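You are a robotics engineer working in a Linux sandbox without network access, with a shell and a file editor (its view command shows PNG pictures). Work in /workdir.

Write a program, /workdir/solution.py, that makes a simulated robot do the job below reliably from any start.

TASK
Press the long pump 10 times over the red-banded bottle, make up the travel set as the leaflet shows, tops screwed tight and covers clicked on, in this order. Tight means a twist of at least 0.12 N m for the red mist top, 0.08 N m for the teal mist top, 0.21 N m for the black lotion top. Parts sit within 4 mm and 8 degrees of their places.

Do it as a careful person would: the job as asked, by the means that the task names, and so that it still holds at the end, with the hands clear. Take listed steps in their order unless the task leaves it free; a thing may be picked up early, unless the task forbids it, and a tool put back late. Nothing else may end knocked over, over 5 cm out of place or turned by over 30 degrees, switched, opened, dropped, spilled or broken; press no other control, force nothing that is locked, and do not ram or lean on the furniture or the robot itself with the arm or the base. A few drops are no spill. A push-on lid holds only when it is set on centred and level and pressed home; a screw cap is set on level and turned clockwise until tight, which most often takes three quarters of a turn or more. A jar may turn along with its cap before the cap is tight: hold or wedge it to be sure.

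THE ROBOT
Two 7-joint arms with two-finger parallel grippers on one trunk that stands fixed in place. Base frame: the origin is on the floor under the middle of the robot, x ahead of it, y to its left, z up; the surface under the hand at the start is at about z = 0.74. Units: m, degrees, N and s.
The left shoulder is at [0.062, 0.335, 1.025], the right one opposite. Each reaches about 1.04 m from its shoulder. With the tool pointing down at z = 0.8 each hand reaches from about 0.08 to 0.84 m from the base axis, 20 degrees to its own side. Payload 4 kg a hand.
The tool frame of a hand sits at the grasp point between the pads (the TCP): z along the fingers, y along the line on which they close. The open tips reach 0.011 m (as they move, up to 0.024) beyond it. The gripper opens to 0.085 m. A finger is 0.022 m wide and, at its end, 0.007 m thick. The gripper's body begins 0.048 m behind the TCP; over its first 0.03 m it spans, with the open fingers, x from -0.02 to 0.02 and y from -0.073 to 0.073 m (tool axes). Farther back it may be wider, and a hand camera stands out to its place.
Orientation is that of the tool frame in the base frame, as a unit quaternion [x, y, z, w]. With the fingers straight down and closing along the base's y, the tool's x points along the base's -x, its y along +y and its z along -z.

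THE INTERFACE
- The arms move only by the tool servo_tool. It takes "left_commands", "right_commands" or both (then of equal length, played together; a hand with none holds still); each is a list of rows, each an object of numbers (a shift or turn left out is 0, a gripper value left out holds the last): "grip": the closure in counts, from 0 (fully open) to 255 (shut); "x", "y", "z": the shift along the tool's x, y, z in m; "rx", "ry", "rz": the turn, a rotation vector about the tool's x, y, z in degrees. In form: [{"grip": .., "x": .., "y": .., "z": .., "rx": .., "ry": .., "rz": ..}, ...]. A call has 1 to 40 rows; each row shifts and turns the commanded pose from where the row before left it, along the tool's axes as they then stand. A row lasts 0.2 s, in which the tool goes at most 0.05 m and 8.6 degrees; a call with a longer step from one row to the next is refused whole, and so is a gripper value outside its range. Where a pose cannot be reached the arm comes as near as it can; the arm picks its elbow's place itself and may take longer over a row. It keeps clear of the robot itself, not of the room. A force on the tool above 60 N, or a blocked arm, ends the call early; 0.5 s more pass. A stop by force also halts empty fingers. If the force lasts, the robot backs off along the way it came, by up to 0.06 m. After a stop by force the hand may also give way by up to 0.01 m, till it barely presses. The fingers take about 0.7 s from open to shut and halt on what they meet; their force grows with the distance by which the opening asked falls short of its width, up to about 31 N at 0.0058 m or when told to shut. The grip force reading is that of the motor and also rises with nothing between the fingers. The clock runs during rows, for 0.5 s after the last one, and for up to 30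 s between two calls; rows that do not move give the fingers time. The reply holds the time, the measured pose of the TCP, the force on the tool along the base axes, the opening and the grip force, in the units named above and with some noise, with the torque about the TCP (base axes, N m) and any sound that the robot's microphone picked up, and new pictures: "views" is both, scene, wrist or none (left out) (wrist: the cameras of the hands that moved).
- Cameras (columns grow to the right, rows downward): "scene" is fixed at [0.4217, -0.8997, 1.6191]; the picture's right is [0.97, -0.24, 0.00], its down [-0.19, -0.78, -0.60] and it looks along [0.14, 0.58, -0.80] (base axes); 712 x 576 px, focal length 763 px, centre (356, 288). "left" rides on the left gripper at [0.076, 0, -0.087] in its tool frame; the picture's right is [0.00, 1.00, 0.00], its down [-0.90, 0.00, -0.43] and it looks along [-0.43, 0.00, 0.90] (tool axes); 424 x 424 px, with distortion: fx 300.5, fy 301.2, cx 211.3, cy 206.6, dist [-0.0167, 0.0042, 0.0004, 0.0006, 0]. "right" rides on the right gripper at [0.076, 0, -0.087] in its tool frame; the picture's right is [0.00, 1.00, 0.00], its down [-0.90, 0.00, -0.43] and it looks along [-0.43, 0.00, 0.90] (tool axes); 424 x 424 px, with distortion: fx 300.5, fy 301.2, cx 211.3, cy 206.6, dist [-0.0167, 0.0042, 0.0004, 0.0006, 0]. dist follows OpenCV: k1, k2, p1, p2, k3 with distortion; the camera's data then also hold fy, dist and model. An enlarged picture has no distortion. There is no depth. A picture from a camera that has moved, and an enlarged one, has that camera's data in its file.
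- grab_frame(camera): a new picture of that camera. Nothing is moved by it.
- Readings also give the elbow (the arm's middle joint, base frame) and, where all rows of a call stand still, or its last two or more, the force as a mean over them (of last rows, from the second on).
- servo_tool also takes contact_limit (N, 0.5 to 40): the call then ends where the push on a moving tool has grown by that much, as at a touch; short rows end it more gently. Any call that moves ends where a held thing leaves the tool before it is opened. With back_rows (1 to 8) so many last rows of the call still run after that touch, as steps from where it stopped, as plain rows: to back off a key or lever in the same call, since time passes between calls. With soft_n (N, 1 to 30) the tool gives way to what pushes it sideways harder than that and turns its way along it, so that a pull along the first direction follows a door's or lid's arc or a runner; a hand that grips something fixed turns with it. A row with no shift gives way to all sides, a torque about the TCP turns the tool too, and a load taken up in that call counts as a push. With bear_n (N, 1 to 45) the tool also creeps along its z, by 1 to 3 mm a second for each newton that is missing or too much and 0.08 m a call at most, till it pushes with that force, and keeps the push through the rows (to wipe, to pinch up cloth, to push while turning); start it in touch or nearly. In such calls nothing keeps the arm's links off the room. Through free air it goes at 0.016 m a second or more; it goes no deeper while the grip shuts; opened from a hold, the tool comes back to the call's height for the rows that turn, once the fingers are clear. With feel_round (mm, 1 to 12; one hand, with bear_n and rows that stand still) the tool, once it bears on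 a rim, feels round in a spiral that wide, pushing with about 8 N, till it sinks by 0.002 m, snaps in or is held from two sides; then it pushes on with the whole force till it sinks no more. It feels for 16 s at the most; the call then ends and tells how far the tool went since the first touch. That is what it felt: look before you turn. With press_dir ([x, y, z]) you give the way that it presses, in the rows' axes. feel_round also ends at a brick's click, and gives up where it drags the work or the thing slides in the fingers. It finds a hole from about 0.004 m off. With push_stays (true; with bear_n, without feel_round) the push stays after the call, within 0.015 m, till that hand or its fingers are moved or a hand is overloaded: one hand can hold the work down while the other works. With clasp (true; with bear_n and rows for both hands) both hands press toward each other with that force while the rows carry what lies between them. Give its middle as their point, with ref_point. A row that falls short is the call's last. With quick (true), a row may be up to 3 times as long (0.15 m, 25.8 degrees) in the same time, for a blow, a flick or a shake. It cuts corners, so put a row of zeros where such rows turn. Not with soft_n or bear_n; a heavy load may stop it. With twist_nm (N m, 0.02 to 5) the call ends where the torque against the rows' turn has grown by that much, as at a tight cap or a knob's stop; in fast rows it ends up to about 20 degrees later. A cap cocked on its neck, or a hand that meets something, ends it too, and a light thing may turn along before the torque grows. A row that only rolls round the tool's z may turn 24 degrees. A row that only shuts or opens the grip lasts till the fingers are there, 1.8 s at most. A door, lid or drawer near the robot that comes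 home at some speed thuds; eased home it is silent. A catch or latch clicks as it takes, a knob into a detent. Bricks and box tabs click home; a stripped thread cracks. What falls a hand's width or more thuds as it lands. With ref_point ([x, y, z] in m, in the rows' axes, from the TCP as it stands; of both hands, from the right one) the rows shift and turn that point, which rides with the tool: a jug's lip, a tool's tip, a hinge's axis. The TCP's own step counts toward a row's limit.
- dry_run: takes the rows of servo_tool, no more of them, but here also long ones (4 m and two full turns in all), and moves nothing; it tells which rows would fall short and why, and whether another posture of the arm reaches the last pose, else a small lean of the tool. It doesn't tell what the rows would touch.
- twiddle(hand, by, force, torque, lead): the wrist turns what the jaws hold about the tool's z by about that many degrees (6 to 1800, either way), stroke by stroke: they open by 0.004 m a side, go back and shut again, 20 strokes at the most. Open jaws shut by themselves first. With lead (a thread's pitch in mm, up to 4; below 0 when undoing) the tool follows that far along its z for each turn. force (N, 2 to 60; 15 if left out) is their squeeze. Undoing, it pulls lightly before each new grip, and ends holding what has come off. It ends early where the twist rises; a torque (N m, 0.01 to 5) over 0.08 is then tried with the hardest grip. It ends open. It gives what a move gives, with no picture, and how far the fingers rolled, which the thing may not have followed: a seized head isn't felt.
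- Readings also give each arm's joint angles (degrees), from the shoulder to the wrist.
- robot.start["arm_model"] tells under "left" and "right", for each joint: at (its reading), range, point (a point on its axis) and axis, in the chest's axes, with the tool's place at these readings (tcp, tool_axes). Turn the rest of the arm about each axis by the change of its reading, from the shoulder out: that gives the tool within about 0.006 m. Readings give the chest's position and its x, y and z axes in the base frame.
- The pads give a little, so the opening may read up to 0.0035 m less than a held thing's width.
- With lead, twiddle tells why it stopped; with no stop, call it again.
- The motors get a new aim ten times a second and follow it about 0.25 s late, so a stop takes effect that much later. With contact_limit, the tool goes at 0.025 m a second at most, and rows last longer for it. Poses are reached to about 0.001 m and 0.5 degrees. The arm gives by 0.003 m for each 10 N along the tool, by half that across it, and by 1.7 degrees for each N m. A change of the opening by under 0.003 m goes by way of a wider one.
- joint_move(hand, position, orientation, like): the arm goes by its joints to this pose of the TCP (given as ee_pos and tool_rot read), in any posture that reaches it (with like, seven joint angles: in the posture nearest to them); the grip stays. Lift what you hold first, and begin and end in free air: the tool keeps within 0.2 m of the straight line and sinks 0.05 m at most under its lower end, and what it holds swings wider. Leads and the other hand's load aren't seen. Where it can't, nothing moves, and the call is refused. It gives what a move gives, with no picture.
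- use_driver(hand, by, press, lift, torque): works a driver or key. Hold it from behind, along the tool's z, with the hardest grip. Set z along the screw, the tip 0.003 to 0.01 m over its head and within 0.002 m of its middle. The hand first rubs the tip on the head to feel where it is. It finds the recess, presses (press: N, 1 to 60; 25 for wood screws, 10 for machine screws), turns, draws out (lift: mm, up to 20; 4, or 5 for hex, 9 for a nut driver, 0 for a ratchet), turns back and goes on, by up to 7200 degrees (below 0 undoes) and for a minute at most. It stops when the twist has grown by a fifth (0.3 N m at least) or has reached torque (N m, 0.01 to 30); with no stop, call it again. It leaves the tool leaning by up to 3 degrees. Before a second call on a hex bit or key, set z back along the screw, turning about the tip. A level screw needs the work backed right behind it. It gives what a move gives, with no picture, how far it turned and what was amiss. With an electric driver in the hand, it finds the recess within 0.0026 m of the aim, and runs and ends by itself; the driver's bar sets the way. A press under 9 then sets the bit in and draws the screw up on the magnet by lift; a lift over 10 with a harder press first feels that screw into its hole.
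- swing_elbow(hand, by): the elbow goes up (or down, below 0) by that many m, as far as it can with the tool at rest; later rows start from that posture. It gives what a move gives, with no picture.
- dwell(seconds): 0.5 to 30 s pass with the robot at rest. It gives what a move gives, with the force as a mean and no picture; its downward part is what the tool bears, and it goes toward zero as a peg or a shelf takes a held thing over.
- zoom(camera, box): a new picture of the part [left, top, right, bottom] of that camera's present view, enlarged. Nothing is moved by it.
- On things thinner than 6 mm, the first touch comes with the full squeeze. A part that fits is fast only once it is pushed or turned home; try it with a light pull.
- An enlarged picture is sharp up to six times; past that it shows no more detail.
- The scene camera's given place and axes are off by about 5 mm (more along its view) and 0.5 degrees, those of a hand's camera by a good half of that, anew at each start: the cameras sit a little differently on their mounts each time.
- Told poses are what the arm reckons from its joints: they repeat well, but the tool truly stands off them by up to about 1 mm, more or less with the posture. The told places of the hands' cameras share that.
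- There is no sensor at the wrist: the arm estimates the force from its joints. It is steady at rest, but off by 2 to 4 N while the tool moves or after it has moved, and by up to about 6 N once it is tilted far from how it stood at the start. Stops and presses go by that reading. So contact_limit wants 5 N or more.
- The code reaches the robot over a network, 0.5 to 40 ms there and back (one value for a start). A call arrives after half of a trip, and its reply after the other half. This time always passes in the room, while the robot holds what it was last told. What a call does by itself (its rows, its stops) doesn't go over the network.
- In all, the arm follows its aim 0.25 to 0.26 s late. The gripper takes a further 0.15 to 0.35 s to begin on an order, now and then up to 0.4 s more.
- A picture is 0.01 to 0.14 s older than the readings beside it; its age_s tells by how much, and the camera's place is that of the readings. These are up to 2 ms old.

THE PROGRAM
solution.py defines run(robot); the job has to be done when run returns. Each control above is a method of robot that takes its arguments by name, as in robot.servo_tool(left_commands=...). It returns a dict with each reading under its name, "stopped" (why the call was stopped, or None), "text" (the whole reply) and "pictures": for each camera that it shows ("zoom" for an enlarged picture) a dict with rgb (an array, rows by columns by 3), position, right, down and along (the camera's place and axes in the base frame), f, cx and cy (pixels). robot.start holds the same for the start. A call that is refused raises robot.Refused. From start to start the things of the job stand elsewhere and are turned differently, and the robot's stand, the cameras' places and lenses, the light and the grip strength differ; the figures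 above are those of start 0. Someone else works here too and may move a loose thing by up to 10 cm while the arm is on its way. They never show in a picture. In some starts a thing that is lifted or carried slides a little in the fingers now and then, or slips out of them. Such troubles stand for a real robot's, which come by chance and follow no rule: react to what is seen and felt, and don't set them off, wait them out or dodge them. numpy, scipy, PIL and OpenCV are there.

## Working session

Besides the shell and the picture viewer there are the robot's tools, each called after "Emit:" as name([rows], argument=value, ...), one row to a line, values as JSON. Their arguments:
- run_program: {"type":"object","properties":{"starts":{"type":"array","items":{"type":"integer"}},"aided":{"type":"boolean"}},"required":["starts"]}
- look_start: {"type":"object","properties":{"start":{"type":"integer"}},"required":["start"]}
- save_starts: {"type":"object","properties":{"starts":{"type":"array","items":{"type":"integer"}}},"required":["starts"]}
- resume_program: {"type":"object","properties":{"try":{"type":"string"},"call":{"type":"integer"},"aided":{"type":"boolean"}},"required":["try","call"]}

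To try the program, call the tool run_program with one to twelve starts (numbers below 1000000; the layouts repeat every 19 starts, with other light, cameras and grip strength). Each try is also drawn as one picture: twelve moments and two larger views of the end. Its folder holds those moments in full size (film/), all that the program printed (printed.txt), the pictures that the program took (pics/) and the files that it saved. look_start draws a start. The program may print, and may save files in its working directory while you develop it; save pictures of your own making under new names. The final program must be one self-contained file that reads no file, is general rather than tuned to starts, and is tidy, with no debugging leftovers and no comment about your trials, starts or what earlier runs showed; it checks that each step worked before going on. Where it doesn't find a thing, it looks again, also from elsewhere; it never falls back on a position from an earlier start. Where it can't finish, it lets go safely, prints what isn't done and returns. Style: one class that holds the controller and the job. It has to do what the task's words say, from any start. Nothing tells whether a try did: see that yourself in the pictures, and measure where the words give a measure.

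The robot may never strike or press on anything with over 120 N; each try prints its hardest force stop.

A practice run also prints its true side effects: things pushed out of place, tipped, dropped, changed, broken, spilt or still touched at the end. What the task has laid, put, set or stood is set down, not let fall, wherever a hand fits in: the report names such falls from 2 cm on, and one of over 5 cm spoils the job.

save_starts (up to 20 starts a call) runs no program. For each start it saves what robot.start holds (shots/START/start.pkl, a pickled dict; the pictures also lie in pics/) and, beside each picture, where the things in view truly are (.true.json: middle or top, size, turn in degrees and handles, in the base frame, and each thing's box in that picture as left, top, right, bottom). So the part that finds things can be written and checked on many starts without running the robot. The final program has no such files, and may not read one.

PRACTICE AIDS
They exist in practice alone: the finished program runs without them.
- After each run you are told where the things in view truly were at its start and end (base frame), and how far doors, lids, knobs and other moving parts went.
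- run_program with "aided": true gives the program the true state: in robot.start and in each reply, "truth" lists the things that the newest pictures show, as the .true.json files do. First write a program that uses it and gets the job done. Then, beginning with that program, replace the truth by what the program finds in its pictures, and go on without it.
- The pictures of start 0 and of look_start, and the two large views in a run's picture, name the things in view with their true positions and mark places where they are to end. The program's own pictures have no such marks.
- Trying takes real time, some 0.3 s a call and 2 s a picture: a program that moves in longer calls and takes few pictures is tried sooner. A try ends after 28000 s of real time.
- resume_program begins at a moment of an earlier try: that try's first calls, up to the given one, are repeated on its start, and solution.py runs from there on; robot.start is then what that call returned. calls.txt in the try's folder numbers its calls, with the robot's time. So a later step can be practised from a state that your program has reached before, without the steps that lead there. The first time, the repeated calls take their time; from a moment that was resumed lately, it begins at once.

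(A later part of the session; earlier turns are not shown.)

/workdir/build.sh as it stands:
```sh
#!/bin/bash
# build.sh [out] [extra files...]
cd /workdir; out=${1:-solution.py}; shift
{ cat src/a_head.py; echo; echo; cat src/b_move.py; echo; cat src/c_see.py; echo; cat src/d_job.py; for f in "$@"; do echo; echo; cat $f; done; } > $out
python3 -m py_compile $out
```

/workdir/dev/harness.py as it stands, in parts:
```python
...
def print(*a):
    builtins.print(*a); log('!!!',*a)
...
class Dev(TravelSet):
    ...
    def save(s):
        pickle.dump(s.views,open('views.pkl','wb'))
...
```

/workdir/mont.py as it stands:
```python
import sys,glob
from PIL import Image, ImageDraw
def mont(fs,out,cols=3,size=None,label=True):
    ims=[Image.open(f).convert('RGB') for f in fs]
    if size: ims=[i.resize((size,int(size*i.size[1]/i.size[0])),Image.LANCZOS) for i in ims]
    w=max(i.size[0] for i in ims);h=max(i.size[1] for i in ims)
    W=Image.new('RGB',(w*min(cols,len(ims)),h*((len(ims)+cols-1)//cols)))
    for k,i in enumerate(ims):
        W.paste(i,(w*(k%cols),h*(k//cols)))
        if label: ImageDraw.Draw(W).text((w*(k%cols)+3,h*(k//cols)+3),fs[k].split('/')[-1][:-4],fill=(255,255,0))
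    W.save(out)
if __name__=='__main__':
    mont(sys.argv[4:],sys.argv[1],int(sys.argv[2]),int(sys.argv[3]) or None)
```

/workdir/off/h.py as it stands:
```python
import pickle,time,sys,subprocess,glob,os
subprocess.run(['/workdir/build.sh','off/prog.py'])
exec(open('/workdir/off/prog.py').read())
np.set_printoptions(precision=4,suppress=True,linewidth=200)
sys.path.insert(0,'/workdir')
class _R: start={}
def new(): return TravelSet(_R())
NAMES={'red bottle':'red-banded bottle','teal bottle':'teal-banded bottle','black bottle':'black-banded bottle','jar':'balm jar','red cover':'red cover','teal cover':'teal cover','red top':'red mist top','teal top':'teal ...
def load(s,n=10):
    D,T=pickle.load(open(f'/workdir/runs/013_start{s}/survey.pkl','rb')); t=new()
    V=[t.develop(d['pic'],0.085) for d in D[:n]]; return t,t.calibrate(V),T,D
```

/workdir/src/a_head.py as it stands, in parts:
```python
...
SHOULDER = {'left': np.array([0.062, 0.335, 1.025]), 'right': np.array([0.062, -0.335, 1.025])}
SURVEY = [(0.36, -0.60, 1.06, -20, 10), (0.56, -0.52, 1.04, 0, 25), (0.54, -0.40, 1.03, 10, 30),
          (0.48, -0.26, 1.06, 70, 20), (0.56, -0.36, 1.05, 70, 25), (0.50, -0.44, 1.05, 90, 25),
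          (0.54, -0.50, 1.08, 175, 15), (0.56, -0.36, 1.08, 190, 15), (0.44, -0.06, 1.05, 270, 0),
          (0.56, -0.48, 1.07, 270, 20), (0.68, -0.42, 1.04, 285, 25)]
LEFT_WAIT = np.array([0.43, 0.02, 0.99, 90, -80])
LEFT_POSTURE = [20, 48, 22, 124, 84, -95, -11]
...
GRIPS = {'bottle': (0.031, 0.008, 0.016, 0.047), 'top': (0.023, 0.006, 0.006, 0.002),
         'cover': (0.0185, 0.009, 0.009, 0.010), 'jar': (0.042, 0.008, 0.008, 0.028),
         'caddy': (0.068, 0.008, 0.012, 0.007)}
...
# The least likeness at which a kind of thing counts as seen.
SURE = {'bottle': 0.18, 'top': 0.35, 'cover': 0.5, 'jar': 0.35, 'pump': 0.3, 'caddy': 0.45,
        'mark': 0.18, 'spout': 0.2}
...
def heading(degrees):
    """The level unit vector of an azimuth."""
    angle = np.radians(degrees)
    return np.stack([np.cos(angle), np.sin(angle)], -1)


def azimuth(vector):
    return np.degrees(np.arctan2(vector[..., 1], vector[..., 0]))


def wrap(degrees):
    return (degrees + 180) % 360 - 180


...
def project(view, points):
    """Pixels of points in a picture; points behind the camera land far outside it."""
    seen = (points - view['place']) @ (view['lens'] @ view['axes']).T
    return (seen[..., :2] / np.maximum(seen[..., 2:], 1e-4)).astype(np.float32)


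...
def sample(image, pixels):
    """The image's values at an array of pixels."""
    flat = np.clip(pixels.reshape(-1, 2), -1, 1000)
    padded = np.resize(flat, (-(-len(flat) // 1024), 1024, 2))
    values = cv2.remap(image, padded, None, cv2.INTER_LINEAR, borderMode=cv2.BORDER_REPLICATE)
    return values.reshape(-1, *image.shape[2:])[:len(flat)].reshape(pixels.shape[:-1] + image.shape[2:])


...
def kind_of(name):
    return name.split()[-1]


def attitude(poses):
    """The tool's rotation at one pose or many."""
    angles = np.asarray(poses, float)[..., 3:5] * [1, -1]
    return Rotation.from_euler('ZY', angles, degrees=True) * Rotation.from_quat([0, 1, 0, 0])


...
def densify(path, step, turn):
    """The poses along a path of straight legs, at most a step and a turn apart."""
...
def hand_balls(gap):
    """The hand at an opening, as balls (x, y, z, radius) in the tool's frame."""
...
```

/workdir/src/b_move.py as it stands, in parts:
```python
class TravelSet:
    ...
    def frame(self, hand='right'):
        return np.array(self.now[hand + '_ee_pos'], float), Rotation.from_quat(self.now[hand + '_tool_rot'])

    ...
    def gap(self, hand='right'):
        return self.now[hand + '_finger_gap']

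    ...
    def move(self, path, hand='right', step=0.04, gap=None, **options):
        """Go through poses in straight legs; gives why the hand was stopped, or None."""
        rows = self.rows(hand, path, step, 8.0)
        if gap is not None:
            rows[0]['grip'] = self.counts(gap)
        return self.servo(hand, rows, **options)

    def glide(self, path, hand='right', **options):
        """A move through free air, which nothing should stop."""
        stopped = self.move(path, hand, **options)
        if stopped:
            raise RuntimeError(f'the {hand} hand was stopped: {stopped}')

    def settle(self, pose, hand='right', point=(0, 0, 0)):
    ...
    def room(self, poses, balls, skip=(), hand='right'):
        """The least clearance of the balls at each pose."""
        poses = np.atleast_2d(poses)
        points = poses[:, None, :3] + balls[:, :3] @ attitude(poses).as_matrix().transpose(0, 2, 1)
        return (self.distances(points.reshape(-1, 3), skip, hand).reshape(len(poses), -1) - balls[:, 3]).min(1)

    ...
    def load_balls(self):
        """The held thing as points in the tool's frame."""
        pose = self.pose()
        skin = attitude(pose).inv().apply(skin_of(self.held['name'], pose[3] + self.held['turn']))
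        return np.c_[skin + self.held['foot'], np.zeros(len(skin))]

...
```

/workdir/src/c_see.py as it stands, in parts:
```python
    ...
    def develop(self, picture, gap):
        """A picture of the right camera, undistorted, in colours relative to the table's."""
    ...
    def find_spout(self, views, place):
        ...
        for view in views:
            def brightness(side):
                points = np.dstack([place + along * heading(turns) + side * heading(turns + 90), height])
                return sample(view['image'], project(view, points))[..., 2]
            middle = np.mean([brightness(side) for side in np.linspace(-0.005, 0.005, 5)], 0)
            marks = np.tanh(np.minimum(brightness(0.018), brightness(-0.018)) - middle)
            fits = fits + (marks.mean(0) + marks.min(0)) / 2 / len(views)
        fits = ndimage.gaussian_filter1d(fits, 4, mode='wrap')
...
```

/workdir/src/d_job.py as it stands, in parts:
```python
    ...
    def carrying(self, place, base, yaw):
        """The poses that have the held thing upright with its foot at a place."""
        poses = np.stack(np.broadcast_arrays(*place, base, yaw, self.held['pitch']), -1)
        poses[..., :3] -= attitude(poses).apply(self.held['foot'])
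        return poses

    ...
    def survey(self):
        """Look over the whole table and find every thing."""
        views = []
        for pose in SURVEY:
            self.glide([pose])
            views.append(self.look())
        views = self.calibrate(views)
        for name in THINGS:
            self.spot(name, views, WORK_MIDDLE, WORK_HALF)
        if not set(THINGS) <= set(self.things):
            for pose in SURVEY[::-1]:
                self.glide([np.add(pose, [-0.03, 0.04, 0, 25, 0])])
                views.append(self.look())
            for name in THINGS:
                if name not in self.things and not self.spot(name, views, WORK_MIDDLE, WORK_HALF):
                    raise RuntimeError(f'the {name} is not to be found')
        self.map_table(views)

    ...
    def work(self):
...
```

```bash
cd /workdir; for s in 10 11 12 13 14 15 16 17 18; do echo "--- $s"; grep -v "^  #" runs/014_start$s/log.txt | awk '/spot/{printf "%s%s:%s ", $5,($2=="True"?"":"(MISS)"),$4; next} {print ""; print}' | grep -v '^$' | cut -c1-260; done | head -90; grep "#" runs/014_start11/log.txt | tail -9 | cut -c1-200; grep spot runs/014_start10/log.txt
```

```text
--- 10
== 0 looking over the table  call 0 clock 0.0
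pump:0.83 red(MISS):0.16 teal:0.26 black:0.50 jar:0.67 red:0.72 teal:0.74 red:0.88 teal:0.91 black:0.65 caddy:0.87 red:0.29 
   cpu 33.2
rack err [0.8 1.3] tilt 0 z [0.74, 0.82]/0.7407 yaw -84.0/-174 (age 4) {'place': array([ 0.7018, -0.1337]), 'base': np.float64(0.7406766279004235), 'yaw': np.float64(-174.09860729769147)}
leaflet err [-88.  12.] tilt 0 z [0.74, 1.005]/0.7407 yaw -97.0/-6 (age 22) {'place': array([ 0.82, -0.24]), 'base': np.float64(0.7406766279004235), 'yaw': -6}
edge 0.2675
pump:0.42 
    spout (np.float64(129.5), np.float32(0.45890474)) 129.28940686250036
--- 11
== 0 looking over the table  call 0 clock 0.0
pump:0.85 red:0.49 teal:0.43 black:0.46 jar:0.58 red:0.79 teal:0.76 red:0.89 teal:0.92 black:0.83 caddy:0.86 
   cpu 29.3
rack err [0.4 0.3] tilt 0 z [0.74, 0.82]/0.7419 yaw -93.0/177 (age 4) {'place': array([ 0.7214, -0.1967]), 'base': np.float64(0.7419063150442334), 'yaw': np.float64(177.11730431202386)}
 {'place': array([ 0.855, -0.305]), 'base': np.float64(0.7419063150442334), 'yaw': 0}
edge 0.2675
pump:0.67 
    spout (np.float64(90.5), np.float32(0.4668333)) 90.0
--- 12
== 0 looking over the table  call 0 clock 0.0
pump:0.79 red:0.55 teal:0.48 black:0.55 jar:0.67 red:0.87 teal:0.93 red:0.94 teal:0.93 black:0.85 caddy:0.93 
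   cpu 28.3
rack err [-0.3 -0.4] tilt 0 z [0.74, 0.82]/0.7403 yaw -95.0/175 (age 6) {'place': array([ 0.6297, -0.2374]), 'base': np.float64(0.7402894085831818), 'yaw': np.float64(175.20712368449742)}
leaflet err [-91.   4.] tilt 0 z [0.74, 1.005]/0.7403 yaw -85.0/4 (age 0) {'place': array([ 0.79 , -0.385]), 'base': np.float64(0.7402894085831818), 'yaw': 4}
edge 0.21750000000000003
pump:0.44 
    spout (np.float64(108.0), np.float32(0.4869433)) 107.10272896905236
--- 13
      ~ red arcade button [0.52, -0.015, 0.754] -> [0.58, -0.015, 0.754] yaw 0.0 tilt 0
== 0 looking over the table  call 0 clock 0.0
      ~ red arcade button [0.58, -0.015, 0.754] -> [0.52, -0.015, 0.754] yaw 0.0 tilt 0
pump:0.86 red:0.54 teal:0.39 black:0.56 jar:0.69 red:0.84 teal:0.93 red:0.94 teal:0.93 black:0.91 caddy:0.95 
   cpu 29.5
rack err [ 0.4 -0.1] tilt 0 z [0.74, 0.82]/0.7400 yaw -79.0/-169 (age 6) {'place': array([ 0.6444, -0.2201]), 'base': np.float64(0.7400266577642117), 'yaw': np.float64(-168.75579291190436)}
leaflet err [-87. -25.] tilt 0 z [0.74, 1.005]/0.7400 yaw -79.0/10 (age 0) {'place': array([ 0.78 , -0.325]), 'base': np.float64(0.7400266577642117), 'yaw': 10}
edge 0.21750000000000003
pump:0.35 
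    spout (np.float64(155.5), np.float32(0.38016924)) 155.22485943116808
--- 14
      ~ red arcade button [0.52, -0.065, 0.754] -> [0.58, -0.065, 0.754] yaw 0.0 tilt 0
== 0 looking over the table  call 0 clock 0.0
      ~ red arcade button [0.58, -0.065, 0.754] -> [0.52, -0.065, 0.754] yaw 0.0 tilt 0
      ~ red arcade button [0.52, -0.065, 0.754] -> [0.58, -0.065, 0.754] yaw 0.0 tilt 0
      ~ red arcade button [0.58, -0.065, 0.754] -> [0.52, -0.065, 0.754] yaw 0.0 tilt 0
      ~ red arcade button [0.52, -0.065, 0.754] -> [0.58, -0.065, 0.754] yaw 0.0 tilt 0
      ~ red arcade button [0.58, -0.065, 0.754] -> [0.52, -0.065, 0.754] yaw 0.0 tilt 0
      ~ red arcade button [0.52, -0.065, 0.754] -> [0.58, -0.065, 0.754] yaw 0.0 tilt 0
      ~ red arcade button [0.58, -0.065, 0.754] -> [0.52, -0.065, 0.754] yaw 0.0 tilt 0
      ~ red arcade button [0.52, -0.065, 0.754] -> [0.58, -0.065, 0.754] yaw 0.0 tilt 0
pump:0.83 red:0.50 teal:0.40 black:0.51 jar:0.68 red:0.77 teal:0.82 red:0.94 teal:0.94 black:0.89 caddy:0.93 
   cpu 27.2
rack err [-0.7  1.2] tilt 0 z [0.74, 0.82]/0.7412 yaw -90.0/180 (age 0) {'place': array([ 0.6643, -0.2698]), 'base': np.float64(0.7412451723518084), 'yaw': np.float64(179.7947565357508)}
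leaflet err [-94.   6.] tilt 0 z [0.74, 1.005]/0.7412 yaw -94.0/-4 (age 0) {'place': array([ 0.79 , -0.485]), 'base': np.float64(0.7412451723518084), 'yaw': -4}
edge 0.21750000000000003
      ~ red arcade button [0.58, -0.065, 0.754] -> [0.52, -0.065, 0.754] yaw 0.0 tilt 0
pump:0.50 
    spout (np.float64(118.0), np.float32(0.45375636)) 120.25643716352909
--- 15
== 0 looking over the table  call 0 clock 0.0
pump:0.86 red:0.48 teal:0.42 black:0.50 jar:0.68 red:0.86 teal:0.92 red:0.94 teal:0.93 black:0.67 caddy:0.94 
   cpu 28.4
rack err [-1.3 -2. ] tilt 0 z [0.74, 0.82]/0.7398 yaw -73.0/-162 (age 4) {'place': array([ 0.6277, -0.174 ]), 'base': np.float64(0.7398241692557052), 'yaw': np.float64(-162.10565822363682)}
 {'place': array([ 0.845, -0.285]), 'base': np.float64(0.7398241692557052), 'yaw': -4}
edge 0.2675
pump:0.43 
    spout (np.float64(133.0), np.float32(0.49093375)) 129.28940686250064
--- 16
== 0 looking over the table  call 0 clock 0.0
pump:0.74 red:0.53 teal:0.46 black:0.44 jar:0.72 red:0.85 teal:0.83 red:0.94 teal:0.93 black:0.51 caddy:0.88 
   cpu 28.4
rack err [-0.3  0.2] tilt 0 z [0.74, 0.82]/0.7407 yaw -90.0/-179 (age 14) {'place': array([ 0.6697, -0.1648]), 'base': np.float64(0.7407441273723728), 'yaw': np.float64(-179.11941744995087)}
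leaflet err [-88.  12.] tilt 0 z [0.74, 1.005]/0.7407 yaw -90.0/0 (age 0) {'place': array([ 0.775, -0.29 ]), 'base': np.float64(0.7407441273723728), 'yaw': 0}
edge 0.21750000000000003
pump:0.33 
    spout (np.float64(117.0), np.float32(0.5147819)) 114.77514056883193
--- 17
== 0 looking over the table  call 0 clock 0.0
pump:0.76 red:0.43 teal:0.38 black:0.40 jar:0.71 red:0.84 teal:0.79 red:0.84 teal:0.90 black:0.55 caddy:0.87 
   cpu 29.8
rack err [0.4 2.2] tilt 0 z [0.74, 0.82]/0.7404 yaw -89.0/-179 (age 4) {'place': array([ 0.6784, -0.1438]), 'base': np.float64(0.7403802692981284), 'yaw': np.float64(-178.7464008063927)}
leaflet err [-92.   7.] tilt 0 z [0.74, 1.005]/0.7404 yaw -94.0/-4 (age 0) {'place': array([ 0.795, -0.275]), 'base': np.float64(0.7403802692981284), 'yaw': -4}
edge 0.21750000000000003
pump:0.50 
    spout (np.float64(95.5), np.float32(0.3067586)) 94.08561677997491
--- 18
== 0 looking over the table  call 0 clock 0.0
pump:0.74 red:0.55 teal:0.47 black:0.59 jar:0.78 red:0.86 teal:0.86 red:0.95 teal:0.95 black:0.93 caddy:0.93 
   cpu 29.2
rack err [-1.5  0.1] tilt 0 z [0.74, 0.82]/0.7401 yaw -92.0/179 (age 6) {'place': array([ 0.6505, -0.1999]), 'base': np.float64(0.7400518070912816), 'yaw': np.float64(178.51606612190957)}
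leaflet err [-94.   4.] tilt 0 z [0.74, 1.005]/0.7401 yaw -87.0/2 (age 0) {'place': array([ 0.79 , -0.325]), 'base': np.float64(0.7400518070912816), 'yaw': 2}
  #18 23.9 r1 views=wrist [ 0.4987 -0.1975  1.061 ] y236.5 p5.3 F [23.6, -24.8, 0.8] Tz 0.14 g 0.0851 j [-1, 29, -32, 70, 14, 91, 28]  
  #19 26.8 r8  [ 0.5536 -0.4629  1.0877] y270.7 p22.7 F [0.7, 0.1, -0.2] Tz -0.02 g 0.0851 j [-20, 26, -31, 73, 36, 86, 79]  
  #20 28.2 r1 views=wrist [ 0.5533 -0.4639  1.0873] y270.7 p22.7 F [1.5, 1.0, 0.8] Tz -0.05 g 0.0851 j [-21, 26, -31, 73, 36, 85, 79]  
  #21 29.6 r4  [ 0.6804 -0.4196  1.0397] y285.0 p24.9 F [-0.8, 0.3, 0.9] Tz -0.15 g 0.0851 j [-8, 44, -29, 52, 45, 88, 90]  
  #22 30.3 r1 views=wrist [ 0.6801 -0.4194  1.0394] y285.2 p24.9 F [0.9, 0.4, 0.3] Tz -0.19 g 0.0851 j [-8, 44, -29, 53, 45, 88, 90]  
  #24 64.7 r23  [ 0.6812 -0.5252  1.0918] y145.9 p-30.1 F [1.0, 1.5, 1.9] Tz -0.03 g 0.0851 j [-16, 28, -5, 70, 16, 56, -28]  
  #25 65.4 r1 views=wrist [ 0.681 -0.525  1.092] y146.0 p-30.2 F [0.6, 1.5, 1.7] Tz -0.06 g 0.0851 j [-15, 27, -5, 70, 16, 56, -28]  
  #27 66.9 r4  [ 0.6903 -0.5669  1.1019] y176.1 p-22.0 F [0.7, 1.4, 3.0] Tz -0.03 g 0.0851 j [-34, 39, -25, 48, 11, 74, 12]  
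  #28 67.6 r1 views=wrist [ 0.6902 -0.5673  1.1018] y176.0 p-22.0 F [1.0, 1.0, 3.1] Tz 0.01 g 0.0851 j [-34, 39, -25, 48, 11, 74, 12]  
    spot True fit 0.83 pump err [-0.5  0.4] tilt 0 z [0.74, 0.898]/0.7407 yaw -141.0/0 (age 0)
    spot False fit 0.16 red bottle
    spot True fit 0.26 teal bottle err [-0.2  0.4] tilt 0 z [0.74, 0.831]/0.7407 yaw -124.0/0 (age 0)
    spot True fit 0.50 black bottle err [-0.2 -0.2] tilt 0 z [0.74, 0.831]/0.7407 yaw -94.0/0 (age 0)
    spot True fit 0.67 jar err [-0.2  0.7] tilt 0 z [0.74, 0.783]/0.7407 yaw -21.0/0 (age 0)
    spot True fit 0.72 red cover err [-0.8 -0.6] tilt 0 z [0.74, 0.768]/0.7407 yaw 6.0/0 (age 0)
    spot True fit 0.74 teal cover err [-0.3 -1.1] tilt 0 z [0.74, 0.768]/0.7407 yaw 6.0/0 (age 0)
    spot True fit 0.88 red top err [0.9 1.6] tilt 0 z [0.747, 0.84]/0.8207 yaw -174.0/0 (age 0)
    spot True fit 0.91 teal top err [0.7 1.7] tilt 0 z [0.747, 0.84]/0.8207 yaw -174.0/0 (age 0)
    spot True fit 0.65 black top err [-0.2  0.8] tilt 0 z [0.747, 0.838]/0.8207 yaw -174.0/-174 (age 0)
    spot True fit 0.87 caddy err [-0.   0.1] tilt 0 z [0.74, 0.77]/0.7407 yaw -84.0/-84 (age 0)
    spot True fit 0.29 red bottle err [-0.7 -0. ] tilt 0 z [0.74, 0.831]/0.7407 yaw -172.0/0 (age 0)
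    spot True fit 0.42 pump err [-0.3 -0.6] tilt 0 z [0.74, 0.898]/0.7407 yaw -141.0/0 (age 0)
```

```bash
cd /workdir && for s in 10 11 12 13 14 15 16 17 18; do grep -E "#1[78] " runs/014_start$s/log.txt | cut -c1-260; done; grep -E "#1[3-6] " runs/014_start11/log.txt | cut -c1-200; ls runs/014_start11/film; python3 mont.py v/a.png 4 400 runs/014_start11/film/*0[2-5]*.png runs/014_start11/pics/0{16,18,25,28}_right.png
```

```text
  #17 29.6 r11  [ 0.4401 -0.0588  1.0494] y269.8 p0.3 F [-1.5, -0.1, -0.5] Tz -0.11 g 0.0853 j [18, 25, -27, 77, 11, 81, 45]  
  #18 30.3 r1 views=wrist [ 0.4402 -0.0593  1.0498] y269.7 p0.2 F [-1.4, 0.0, -0.6] Tz -0.14 g 0.0853 j [18, 25, -27, 77, 11, 81, 45]  
  #17 23.1 r11  [ 0.4987 -0.1975  1.061 ] y236.4 p5.4 F [23.9, -24.1, 1.6] Tz 0.18 g 0.0851 j [-1, 29, -32, 70, 14, 91, 28]  
  #18 23.9 r1 views=wrist [ 0.4987 -0.1975  1.061 ] y236.5 p5.3 F [23.6, -24.8, 0.8] Tz 0.14 g 0.0851 j [-1, 29, -32, 70, 14, 91, 28]  
  #17 22.9 r11  [ 0.4719 -0.1364  1.0548] y250.1 p1.9 F [10.8, -13.8, -1.9] Tz -0.85 g 0.0852 j [20, 23, -7, 76, 2, 85, 43]  
  #18 23.6 r1 views=wrist [ 0.4718 -0.1363  1.0551] y249.9 p1.8 F [11.4, -13.4, -2.1] Tz -0.8 g 0.0852 j [20, 23, -7, 76, 2, 85, 44]  
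  #17 22.1 r11  [ 0.472  -0.1295  1.054 ] y251.1 p1.2 F [18.1, -12.0, -0.3] Tz -1.1 g 0.0852 j [-9, 37, -63, 73, 28, 92, 21]  
  #18 22.8 r1 views=wrist [ 0.4718 -0.13    1.0541] y250.8 p1.5 F [17.2, -11.2, -1.4] Tz -1.05 g 0.0852 j [-9, 37, -63, 73, 28, 92, 21]  
  #17 21.6 r11  [ 0.4566 -0.1057  1.054 ] y258.1 p2.5 F [1.1, -3.9, -1.4] Tz -0.16 g 0.0852 j [18, 23, -20, 77, 10, 83, 40]  
  #18 22.3 r1 views=wrist [ 0.4567 -0.1058  1.0541] y258.1 p2.5 F [1.0, -4.1, -0.5] Tz -0.18 g 0.0852 j [18, 23, -20, 77, 10, 83, 40]  
  #17 22.6 r11  [ 0.4595 -0.1117  1.0542] y256.4 p2.6 F [0.5, -0.2, 1.1] Tz 0.15 g 0.0852 j [0, 29, -49, 77, 23, 86, 28]  
  #18 23.4 r1 views=wrist [ 0.4594 -0.1118  1.0542] y256.4 p2.5 F [0.3, -0.3, 0.9] Tz 0.15 g 0.0852 j [0, 29, -49, 77, 23, 86, 28]  
  #17 25.6 r11  [ 0.443  -0.0677  1.0521] y268.1 p0.3 F [1.3, 0.0, -0.5] Tz 0.22 g 0.0852 j [5, 29, -49, 77, 22, 84, 35]  
  #18 26.3 r1 views=wrist [ 0.4433 -0.0681  1.052 ] y268.1 p0.3 F [0.9, 0.3, -0.3] Tz 0.17 g 0.0852 j [5, 29, -49, 77, 22, 84, 35]  
  #17 21.9 r11  [ 0.4827 -0.1658  1.0601] y242.3 p5.3 F [1.0, -3.7, 0.1] Tz 0.05 g 0.0853 j [32, 23, 14, 75, -2, 86, 44]  
  #18 22.6 r1 views=wrist [ 0.4825 -0.1656  1.06  ] y242.3 p5.3 F [1.8, -3.5, 0.2] Tz 0.03 g 0.0853 j [32, 23, 14, 75, -2, 86, 44]  
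  #17 21.7 r11  [ 0.4452 -0.0726  1.0527] y266.9 p0.4 F [-0.1, -1.8, 0.4] Tz -0.03 g 0.0852 j [23, 23, -16, 78, 7, 81, 47]  
  #18 22.4 r1 views=wrist [ 0.4452 -0.0725  1.0527] y266.7 p0.2 F [0.2, -2.4, 0.3] Tz 0.02 g 0.0852 j [23, 23, -16, 78, 7, 81, 47]  
  #13 18.4 r11  [ 0.5404 -0.5001  1.0796] y175.4 p14.8 F [-0.4, 1.8, 1.7] Tz 0.14 g 0.0851 j [-22, 41, -13, 43, 11, 111, 9]  
  #14 19.1 r1 views=wrist [ 0.5402 -0.4998  1.0795] y175.2 p14.8 F [-0.3, 0.7, 1.2] Tz 0.05 g 0.0851 j [-22, 41, -13, 43, 11, 111, 9]  
  #15 20.5 r4  [ 0.5603 -0.3596  1.0809] y190.2 p14.9 F [-0.6, 0.7, 0.6] Tz 0.27 g 0.0851 j [-8, 40, -16, 45, 12, 110, 7]  
  #16 21.2 r1 views=wrist [ 0.5602 -0.3601  1.0806] y190.2 p14.9 F [-0.6, 0.6, 0.7] Tz 0.18 g 0.0851 j [-8, 40, -16, 45, 12, 110, 7]  
00_0s.png
01_5s.png
02_5s.png
03_11s.png
04_18s.png
05_24s.png
06_24s.png
07_30s.png
08_60s.png
09_65s.png
10_65s.png
11_68s.pngTraceback (most recent call last):
  File "/workdir/mont.py", line 13, in <module>
    mont(sys.argv[4:],sys.argv[1],int(sys.argv[2]),int(sys.argv[3]) or None)
    ~~~~^^^^^^^^^^^^^^^^^^^^^^^^^^^^^^^^^^^^^^^^^^^^^^^^^^^^^^^^^^^^^^^^^^^^
  File "/workdir/mont.py", line 4, in mont
    ims=[Image.open(f).convert('RGB') for f in fs]
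         ~~~~~~~~~~^^^
    fp = builtins.open(filename, "rb")
FileNotFoundError: [Errno 2] No such file or directory: 'runs/014_start11/pics/016_right.png'
```

View /workdir/v/a.png

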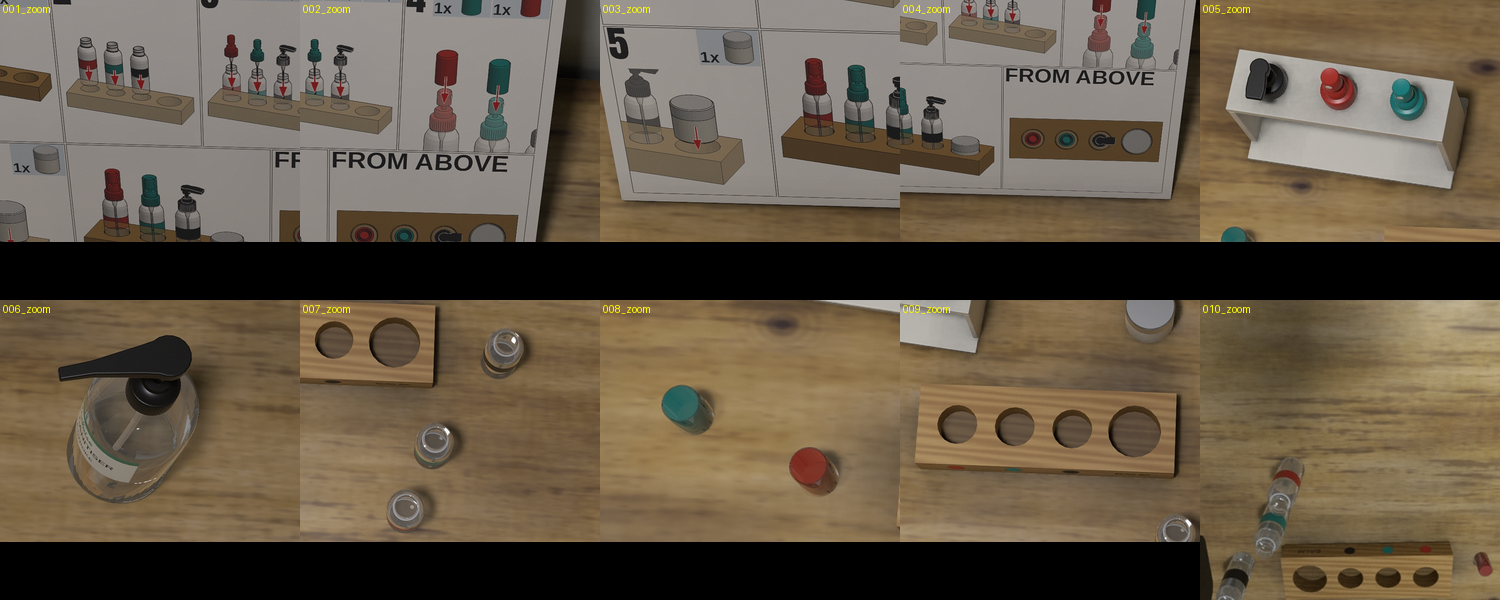

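```bash
cd /workdir && python3 mont.py v/a.png 3 500 runs/014_start11/film/0[05]_*.png runs/014_start13/film/05_*.png runs/014_start1{1,3}/pics/000_scene.png runs/014_start12/film/05_*.png; python3 - <<'E'
import pickle
for s in range(19):
    S=pickle.load(open(f'/workdir/shots/{s}/start.pkl','rb')); print(s,S['left_ee_pos'],S['left_elbow'],S['right_ee_pos'],S['chest position'])
E
```

```text
0 [0.3963, 0.4264, 1.1386] [0.0998, 0.3219, 1.4441] [0.4394, -0.4377, 1.1347] [0.0002, 0.0001, 1.0247]
1 [0.373, -0.0452, 1.1079] [0.1568, 0.1829, 1.4071] [0.4258, -0.4405, 1.1086] [-0.0001, 0.0001, 1.0248]
2 [0.4591, -0.0199, 1.1868] [0.246, 0.173, 1.3682] [0.3692, -0.3986, 1.1936] [-0.0, 0.0, 1.0247]
3 [0.4593, -0.012, 1.1665] [0.2371, 0.1891, 1.3789] [0.2686, -0.3726, 1.2363] [0.0, 0.0002, 1.0248]
4 [0.3984, 0.4188, 1.1727] [0.1019, 0.3231, 1.4442] [0.3021, -0.4513, 1.1882] [0.0, -0.0001, 1.0247]
5 [0.3758, -0.0166, 1.2306] [0.205, 0.207, 1.3999] [0.4057, -0.4785, 1.1511] [-0.0001, 0.0002, 1.0249]
6 [0.3732, -0.0443, 1.1086] [0.1569, 0.184, 1.407] [0.3201, -0.4392, 1.1289] [-0.0, 0.0, 1.0249]
7 [0.4587, -0.0366, 1.1602] [0.2449, 0.169, 1.367] [0.307, -0.4483, 1.1346] [-0.0, 0.0001, 1.0248]
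8 [0.3752, -0.0263, 1.108] [0.1769, 0.2179, 1.4129] [0.3395, -0.4241, 1.1976] [-0.0001, -0.0, 1.0247]
9 [0.4577, -0.0425, 1.1735] [0.247, 0.155, 1.3589] [0.4239, -0.4381, 1.1641] [-0.0001, 0.0001, 1.0248]
10 [0.3986, 0.4196, 1.1077] [0.1131, 0.5479, 1.3811] [0.3919, -0.4602, 1.1305] [0.0001, -0.0002, 1.0248]
11 [0.4504, -0.089, 1.1083] [0.2371, 0.1312, 1.3512] [0.3428, -0.4216, 1.2148] [0.0, -0.0, 1.0249]
12 [0.4599, -0.0078, 1.1809] [0.241, 0.188, 1.3771] [0.408, -0.442, 1.1084] [-0.0, 0.0002, 1.0247]
13 [0.4597, -0.0055, 1.1629] [0.2439, 0.206, 1.382] [0.312, -0.4449, 1.1951] [-0.0002, 0.0001, 1.0248]
14 [0.3706, -0.0641, 1.139] [0.1851, 0.1839, 1.399] [0.3938, -0.4878, 1.1576] [0.0, -0.0001, 1.0249]
15 [0.3702, -0.0692, 1.1781] [0.1871, 0.1679, 1.3921] [0.3351, -0.4278, 1.1996] [-0.0, 0.0001, 1.0249]
16 [0.3763, 0.0019, 1.2272] [0.195, 0.2252, 1.4089] [0.3355, -0.4273, 1.2099] [-0.0001, 0.0, 1.0247]
17 [0.4571, -0.0518, 1.1539] [0.245, 0.156, 1.3612] [0.4191, -0.3995, 1.14] [-0.0, 0.0001, 1.0247]
18 [0.3759, -0.0005, 1.2388] [0.192, 0.2121, 1.4059] [0.4343, -0.5062, 1.1082] [0.0002, -0.0001, 1.0249]
```

View /workdir/v/a.png

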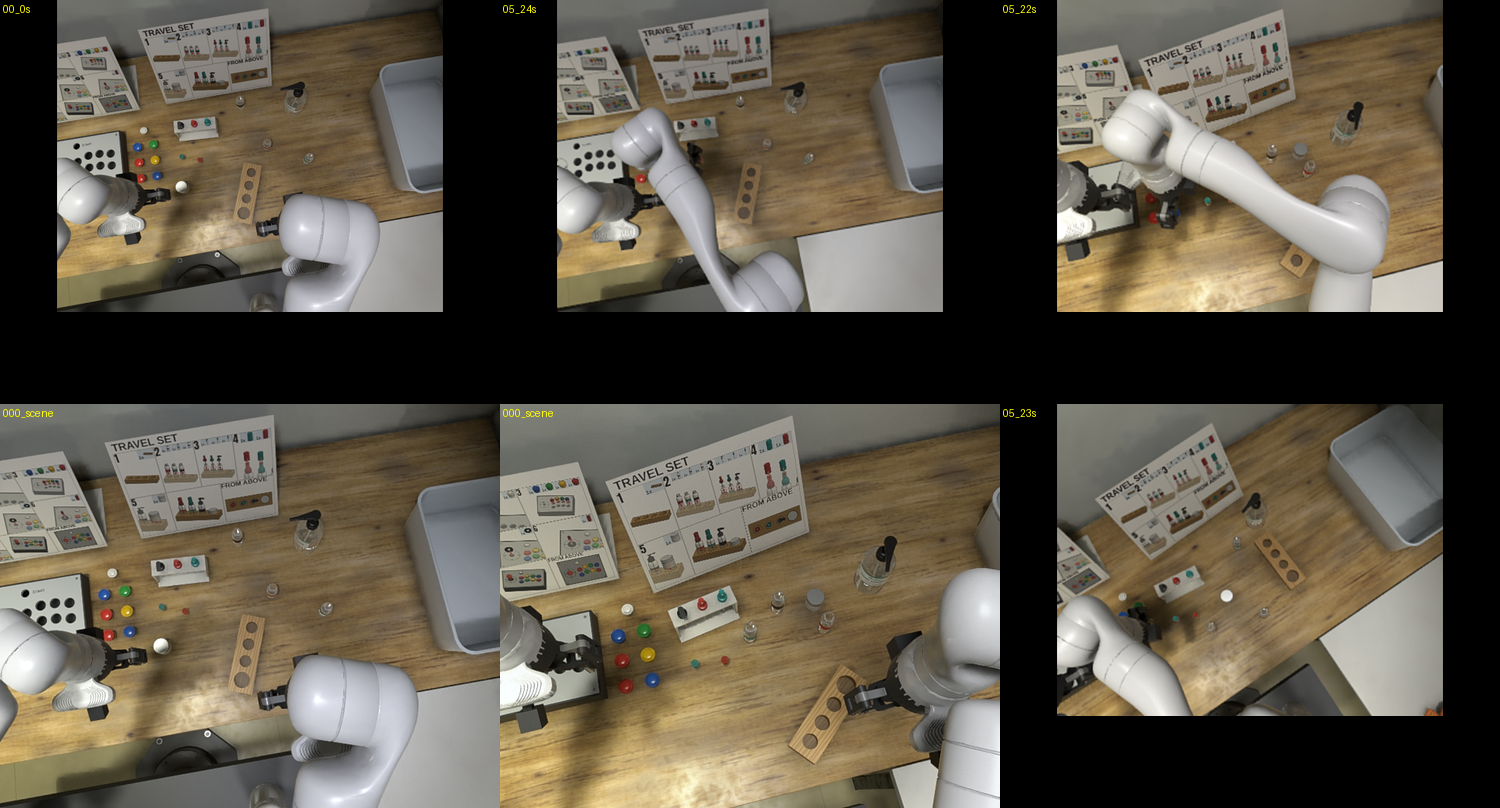

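```bash
cd /workdir && grep -h "spot.*pump" runs/014_start1*/log.txt | cut -c1-70 | paste - - ; cat > off/v.py <<'E'
from h import *
from PIL import Image, ImageDraw
def views(d): return pickle.load(open(f'/workdir/runs/{d}/views.pkl','rb'))
def dev(w):
    t=new(); t.mount,t.table,t.things,t.held,t.placed=w['mount'],w['table'],pickle.loads(pickle.dumps(w['things'])),pickle.loads(pickle.dumps(w['held'])),w['placed']
    return t,t.develop(w['pic'],w['gap'])
def und(w):
    p=w['pic']; K=np.array([[p['f'],0,p['cx']],[0,p['fy'],p['cy']],[0,0,1]]); return cv2.undistort(p['rgb'],K,np.array(p['dist']))
def sheet(ims,cols,out='/workdir/v/a.png',labels=None):
    h=max(i.shape[0] for i in ims); w=max(i.shape[1] for i in ims); W=Image.new('RGB',(w*min(cols,len(ims)),h*-(-len(ims)//cols)))
    for k,i in enumerate(ims):
        W.paste(Image.fromarray(i),(w*(k%cols),h*(k//cols)))
        if labels: ImageDraw.Draw(W).text((w*(k%cols)+3,h*(k//cols)+3),str(labels[k]),fill=(255,255,0))
    W.save(out)
def crop(w,v,P,half,size=240):
    u=project(v,np.array(P,float)); M=np.array([[size/2/half,0,size/2-u[0]*size/2/half],[0,size/2/half,size/2-u[1]*size/2/half]])
    return cv2.warpAffine(und(w),M,(size,size),flags=cv2.INTER_CUBIC),M
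E
PYTHONPATH=$PYTHONPATH:off python3 - <<'E'
from v import *
ims=[]
for s in (10,12,13,15,16,17):
    for w in views(f'014_start{s}')[-2:]:
        t,v=dev(w); ims.append(crop(w,v,[*w['things']['pump']['place'],0.93],100)[0])
sheet(ims,6)
E
```

```text
    spot True fit 0.83 pump err [-0.5  0.4] tilt 0 z [0.74, 0.898]/0.7	    spot True fit 0.42 pump err [-0.3 -0.6] tilt 0 z [0.74, 0.898]/0.7
    spot True fit 0.85 pump err [-0.9 -0.4] tilt 0 z [0.74, 0.898]/0.7	    spot True fit 0.67 pump err [-0.5 -0.9] tilt 0 z [0.74, 0.898]/0.7
    spot True fit 0.79 pump err [ 0.2 -0.8] tilt 0 z [0.74, 0.898]/0.7	    spot True fit 0.44 pump err [ 1.  -0.9] tilt 0 z [0.74, 0.898]/0.7
    spot True fit 0.86 pump err [-0.4  0.5] tilt 0 z [0.74, 0.898]/0.7	    spot True fit 0.35 pump err [-0.  -0.7] tilt 0 z [0.74, 0.898]/0.7
    spot True fit 0.83 pump err [-1.8  1.8] tilt 0 z [0.74, 0.898]/0.7	    spot True fit 0.50 pump err [-0.9  1.6] tilt 0 z [0.74, 0.898]/0.7
    spot True fit 0.86 pump err [-0.9 -0.4] tilt 0 z [0.74, 0.898]/0.7	    spot True fit 0.43 pump err [ 0.6 -1.3] tilt 0 z [0.74, 0.898]/0.7
    spot True fit 0.74 pump err [0.6 1.6] tilt 0 z [0.74, 0.898]/0.740	    spot True fit 0.33 pump err [0.9 1.1] tilt 0 z [0.74, 0.898]/0.740
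    spot True fit 0.76 pump err [-0.1  0.7] tilt 0 z [0.74, 0.898]/0.7	    spot True fit 0.50 pump err [0.6 0.9] tilt 0 z [0.74, 0.898]/0.740
    spot True fit 0.74 pump err [-2.7 -0. ] tilt 0 z [0.74, 0.898]/0.7	    spot True fit 0.43 pump err [-1.1 -0.9] tilt 0 z [0.74, 0.898]/0.7
```

View /workdir/v/a.png

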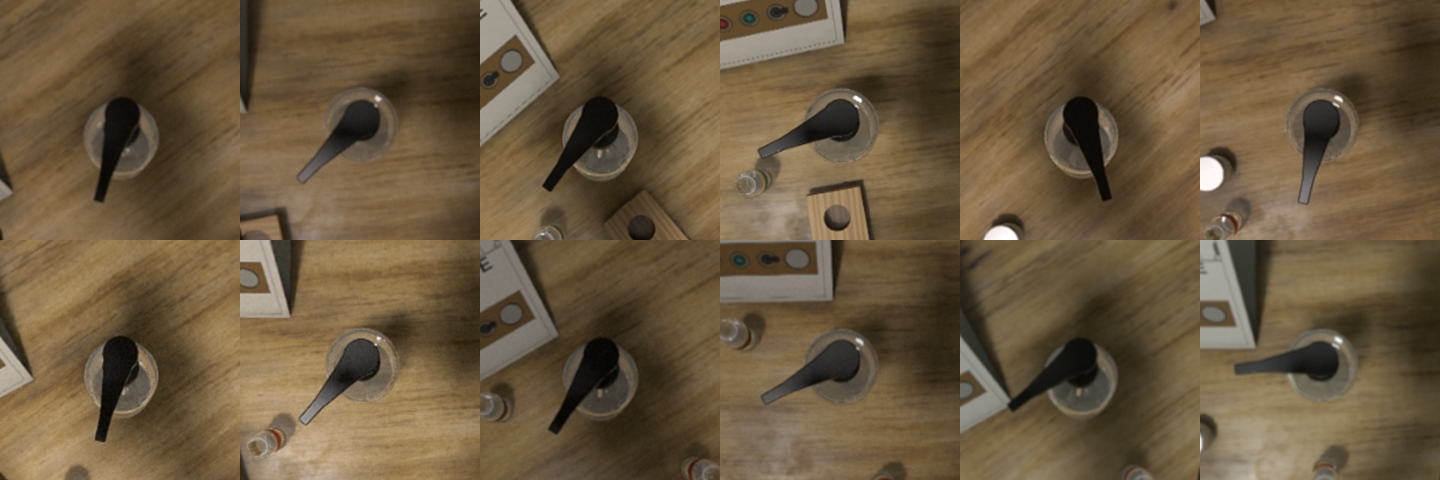

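```bash
cd /workdir && python3 - <<'E'
c=open('src/c_see.py').read()
c=c.replace("""            def brightness(side):
                points = np.dstack([place + along * heading(turns) + side * heading(turns + 90), height])
                return sample(view['image'], project(view, points))[..., 2]
            middle = np.mean([brightness(side) for side in np.linspace(-0.005, 0.005, 5)], 0)
            marks = np.tanh(np.minimum(brightness(0.018), brightness(-0.018)) - middle)
""","""            def warmth(side):
                points = np.dstack([place + along * heading(turns) + side * heading(turns + 90), height])
                return sample(view['image'], project(view, points)) @ [2, 2, 1]
            middle = np.mean([warmth(side) for side in np.linspace(-0.005, 0.005, 5)], 0)
            marks = np.tanh(((warmth(0.018) + warmth(-0.018)) / 2 - middle) / 2)
""")
open('src/c_see.py','w').write(c)
m=open('src/b_move.py').read()
m=m.replace("""        stopped = self.move(path, hand, **options)
        if stopped:
            raise RuntimeError(f'the {hand} hand was stopped: {stopped}')
""","""        stopped = self.move(path, hand, **options)
        if stopped or np.linalg.norm(self.frame(hand)[0] - path[-1][:3]) > 0.02:
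            raise RuntimeError(f'the {hand} hand fell short: {stopped}')
""")
open('src/b_move.py','w').write(m)
j=open('src/d_job.py').read()
j=j.replace("""        views = []
        for pose in SURVEY:
            self.glide([pose])""","""        self.glide([np.r_[LEFT_PARK, max(self.pose('left')[3], 90), 0]], 'left')
        views = []
        for pose in SURVEY:
            self.glide([pose])""")
open('src/d_job.py','w').write(j)
h=open('src/a_head.py').read()
h=h.replace("LEFT_WAIT =","LEFT_PARK = (0.40, 0.40, 1.15)\nLEFT_WAIT =").replace("'pump': 0.3,","'pump': 0.22,")
open('src/a_head.py','w').write(h)
E
PYTHONPATH=$PYTHONPATH:off python3 - <<'E'
from v import *
for s in range(10,19):
    W=views(f'014_start{s}')[-2:]; t=dev(W[0])[0]; V=[dev(w)[1] for w in W]; t.spot('pump',V,t.things['pump']['place'],0.008)
    print(s,[np.round(t.find_spout(x,t.things['pump']['place']),2) for x in (V,V[:1],V[1:])],(W[0]['truth']['round sanitiser bottle']['yaw']+270)%360)
E
cat > off/fake.py <<'E'
from h import *
import traceback
class Refused(Exception): pass
class Fake:
    Refused=Refused
    def __init__(s,pose):
        s.P={'right':np.array(pose[:3],float),'left':np.array([.4,.4,1.15])}; s.R={'right':attitude(pose),'left':attitude([0,0,0,90,0])}
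        s.yaw={'right':pose[3],'left':90.}; s.g={'right':.085,'left':.085}; s.t=0; s.calls=0; s.pics=0; s.job=None; s.turned=0; s.start=s.read()
    def read(s,stopped=None,text=''):
        r={'stopped':stopped,'text':text,'clock':s.t}
        for h in s.P:
            az=azimuth(s.P[h]-SHOULDER[h]); j=s.yaw[h]-az-180
            r.update({h+'_ee_pos':s.P[h].copy(),h+'_tool_rot':s.R[h].as_quat(),h+'_finger_gap':s.g[h],h+'_joint angles':[0]*6+[j if h=='right' else -j],h+'_contact_force':[0,0,0],h+'_ft_torque':[0,0,0]})
        return r
    def dry_run(s,**k):
        s.calls+=1; return {'text':'ok'}
    def joint_move(s,hand,position,orientation,like):
        s.P[hand]=np.array(position); s.R[hand]=Rotation.from_quat(orientation); s.yaw[hand]=90; s.t+=8; return s.read()
    def dwell(s,seconds): s.t+=seconds; return s.read()
    def servo_tool(s,left_commands=None,right_commands=None,**k):
        h='left' if left_commands else 'right'; s.calls+=1; s.t+=0.5; job=s.job
        for row in left_commands or right_commands:
            d=np.array([row.get(a,0) for a in 'xyz']); w=np.array([row.get('r'+a,0) for a in 'xyz'])
            assert np.linalg.norm(d)<0.05 and (np.linalg.norm(w)<8.6 or (np.linalg.norm(w)<24 and abs(w[:2]).max()<1e-9)),row
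            s.P[h]=s.P[h]+s.R[h].apply(d); s.R[h]=s.R[h]*Rotation.from_rotvec(w,degrees=True)
            s.yaw[h]+=wrap(azimuth(s.R[h].apply([0,1,0]))-90-s.yaw[h]); s.t+=max(0.2,np.linalg.norm(d)/0.025 if 'contact_limit' in k else 0)
            if 'grip' in row:
                s.g[h]=np.interp(row['grip'],[0,80,160,200,255],[.085,.0583,.0312,.0184,0]); s.t+=0.6*(len(row)==1)
                tip=s.P[h]+s.R[h].apply([0,0,0.012])
                for n,t in job.things.items():
                    if kind_of(n) in GRIPS and np.linalg.norm(tip[:2]-t['place'])<0.016 and 0<tip[2]-t['base']-GRIPS[kind_of(n)][3]<0.032: s.g[h]=max(s.g[h],GRIPS[kind_of(n)][0])
            if 'twist_nm' in k:
                s.turned+=abs(w[2])
                if s.turned>540: s.turned=0; return s.read('twist')
        return s.read(text='click')
class Off(TravelSet):
    def look(s): s.robot.pics+=1; s.robot.t+=0.7; return {}
    def spot(s,*a): return True
    def sharpen(s,views,shape,place,base): return place.copy(),1
    def inspect_load(s,v): pass
    def find_spout(s,v,p): return s.things['pump']['yaw'],1
    def lower(s,place,base,**k):
        s.move([s.carrying(place,base,s.pose()[3])],step=0.004,contact_limit=6); return 0
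    def nudge(s,shift,*a,**k):
        if s.title.startswith('fill') and not s.held and s.gap()<0.002 and abs(shift[2])>0.003:
            s.robot.t+=1.2; z=s.robot.P['right'][2]
            if shift[2]<-0.02: s.robot.P['right'][2]-=0.028
            if shift[2]>0.02: s.robot.P['right'][2]+=0.028
            s.now.update(s.robot.read()); return
        return super().nudge(shift,*a,**k)
    def fetch(s,name,*a):
        super().fetch(name,*a); p=s.pose(); s.notes.append('%s y%.0f p%.0f'%(name[0]+name.split()[-1][0],p[3],p[4]))
    def release(s,**k):
        if not k: s.notes[-1]+='>%.0f'%s.pose()[3]
        super().release(**k)
    def glide(s,path,hand='right',**k):
        balls=hand_balls(s.gap(hand))
        if k.get('step') in (0.025,0.04) and 'gap' in k:
            if s.held and hand=='right': balls=np.vstack([balls,s.load_balls()])
            r=s.room(densify([s.pose(hand),*path],0.005,2),balls,hand=hand).min()
            if r<0.005: s.notes.append('[room %.0f]'%(r*1000))
        super().glide(path,hand,**k)
    def work_spot(s):
        r=super().work_spot(); s.notes.append('spot %s %d way %d'%(r[0].round(2),r[1],r[2])); return r
    def steps(s):
        def w(t,f):
            def g(): s.title=t; f()
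            return g
        return [(t,w(t,f)) for t,f in super().steps()[1:]]
def trial(state,pose):
    f=Fake(pose); j=Off(f); f.job=j; j.__dict__.update(state); j.notes=[]; t0=time.time()
    try: j.work()
    except Exception: print(traceback.format_exc())
    print('  ',' | '.join(j.notes)); print('   sim %.0f s, %d calls, %d pics, cpu %.0f'%(f.t,f.calls,f.pics,time.time()-t0)); return j
if __name__=='__main__':
    for s in sys.argv[1:]:
        state,T,pose,q=pickle.load(open(glob.glob(f'/workdir/runs/*_start{s}/after.pkl')[-1],'rb')); print(s); trial(state,pose)
E
cd off && timeout 500 python3 fake.py 10 16
```

```text
10 [array([129.  ,   0.46]), array([129.5 ,   0.54]), array([128.5 ,   0.39])] 129.0
11 [array([89.5 ,  0.53]), array([89.5 ,  0.55]), array([90.  ,  0.51])] 89.0
12 [array([108. ,   0.5]), array([107.  ,   0.56]), array([109.  ,   0.46])] 107.0
13 [array([156.  ,   0.46]), array([156.  ,   0.54]), array([156.  ,   0.37])] 156.0
14 [array([118.5,   0.5]), array([118.5 ,   0.56]), array([118.5 ,   0.43])] 118.0
15 [array([133.  ,   0.48]), array([133.5 ,   0.58]), array([133.  ,   0.37])] 133.0
16 [array([117.  ,   0.51]), array([116.5 ,   0.61]), array([117.  ,   0.41])] 116.0
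17 [array([93.  ,  0.44]), array([92.5,  0.5]), array([94. ,  0.4])] 93.0
18 [array([134.5 ,   0.45]), array([134.5,   0.6]), array([135.  ,   0.29])] 134.0
10
filling the red bottle: the right hand has no clear way
The travel set is made up.
   rb y30 p40 | rb y175 p-22 | [room 1]>300 | spot [ 0.43 -0.28] 30 way -60 | cc y96 p-10>210 | rb y310 p50>290 | tb y210 p0>210 | bb y210 p0>210 | rt y260 p-10>104 | tt y230 p0>74 | bt y186 p-10>210 | rc y160 p0>160 | tc y320 p0>320 | jj y210 p0>210
   sim 559 s, 304 calls, 31 pics, cpu 13
16
The travel set is made up.
   rb y300 p50>300 | spot [ 0.47 -0.38] 30 way -60 | [room -4] | cc y45 p0>210 | rb y300 p50>280 | tb y210 p-0>210 | bb y190 p0 | [room 2]>210 | rt y270 p-0>119 | tt y230 p0>79 | bt y181 p0>210 | rc y160 p0>160 | tc y160 p0>160 | jj y240 p0 | [room 0]>210
   sim 537 s, 300 calls, 29 pics, cpu 7
```

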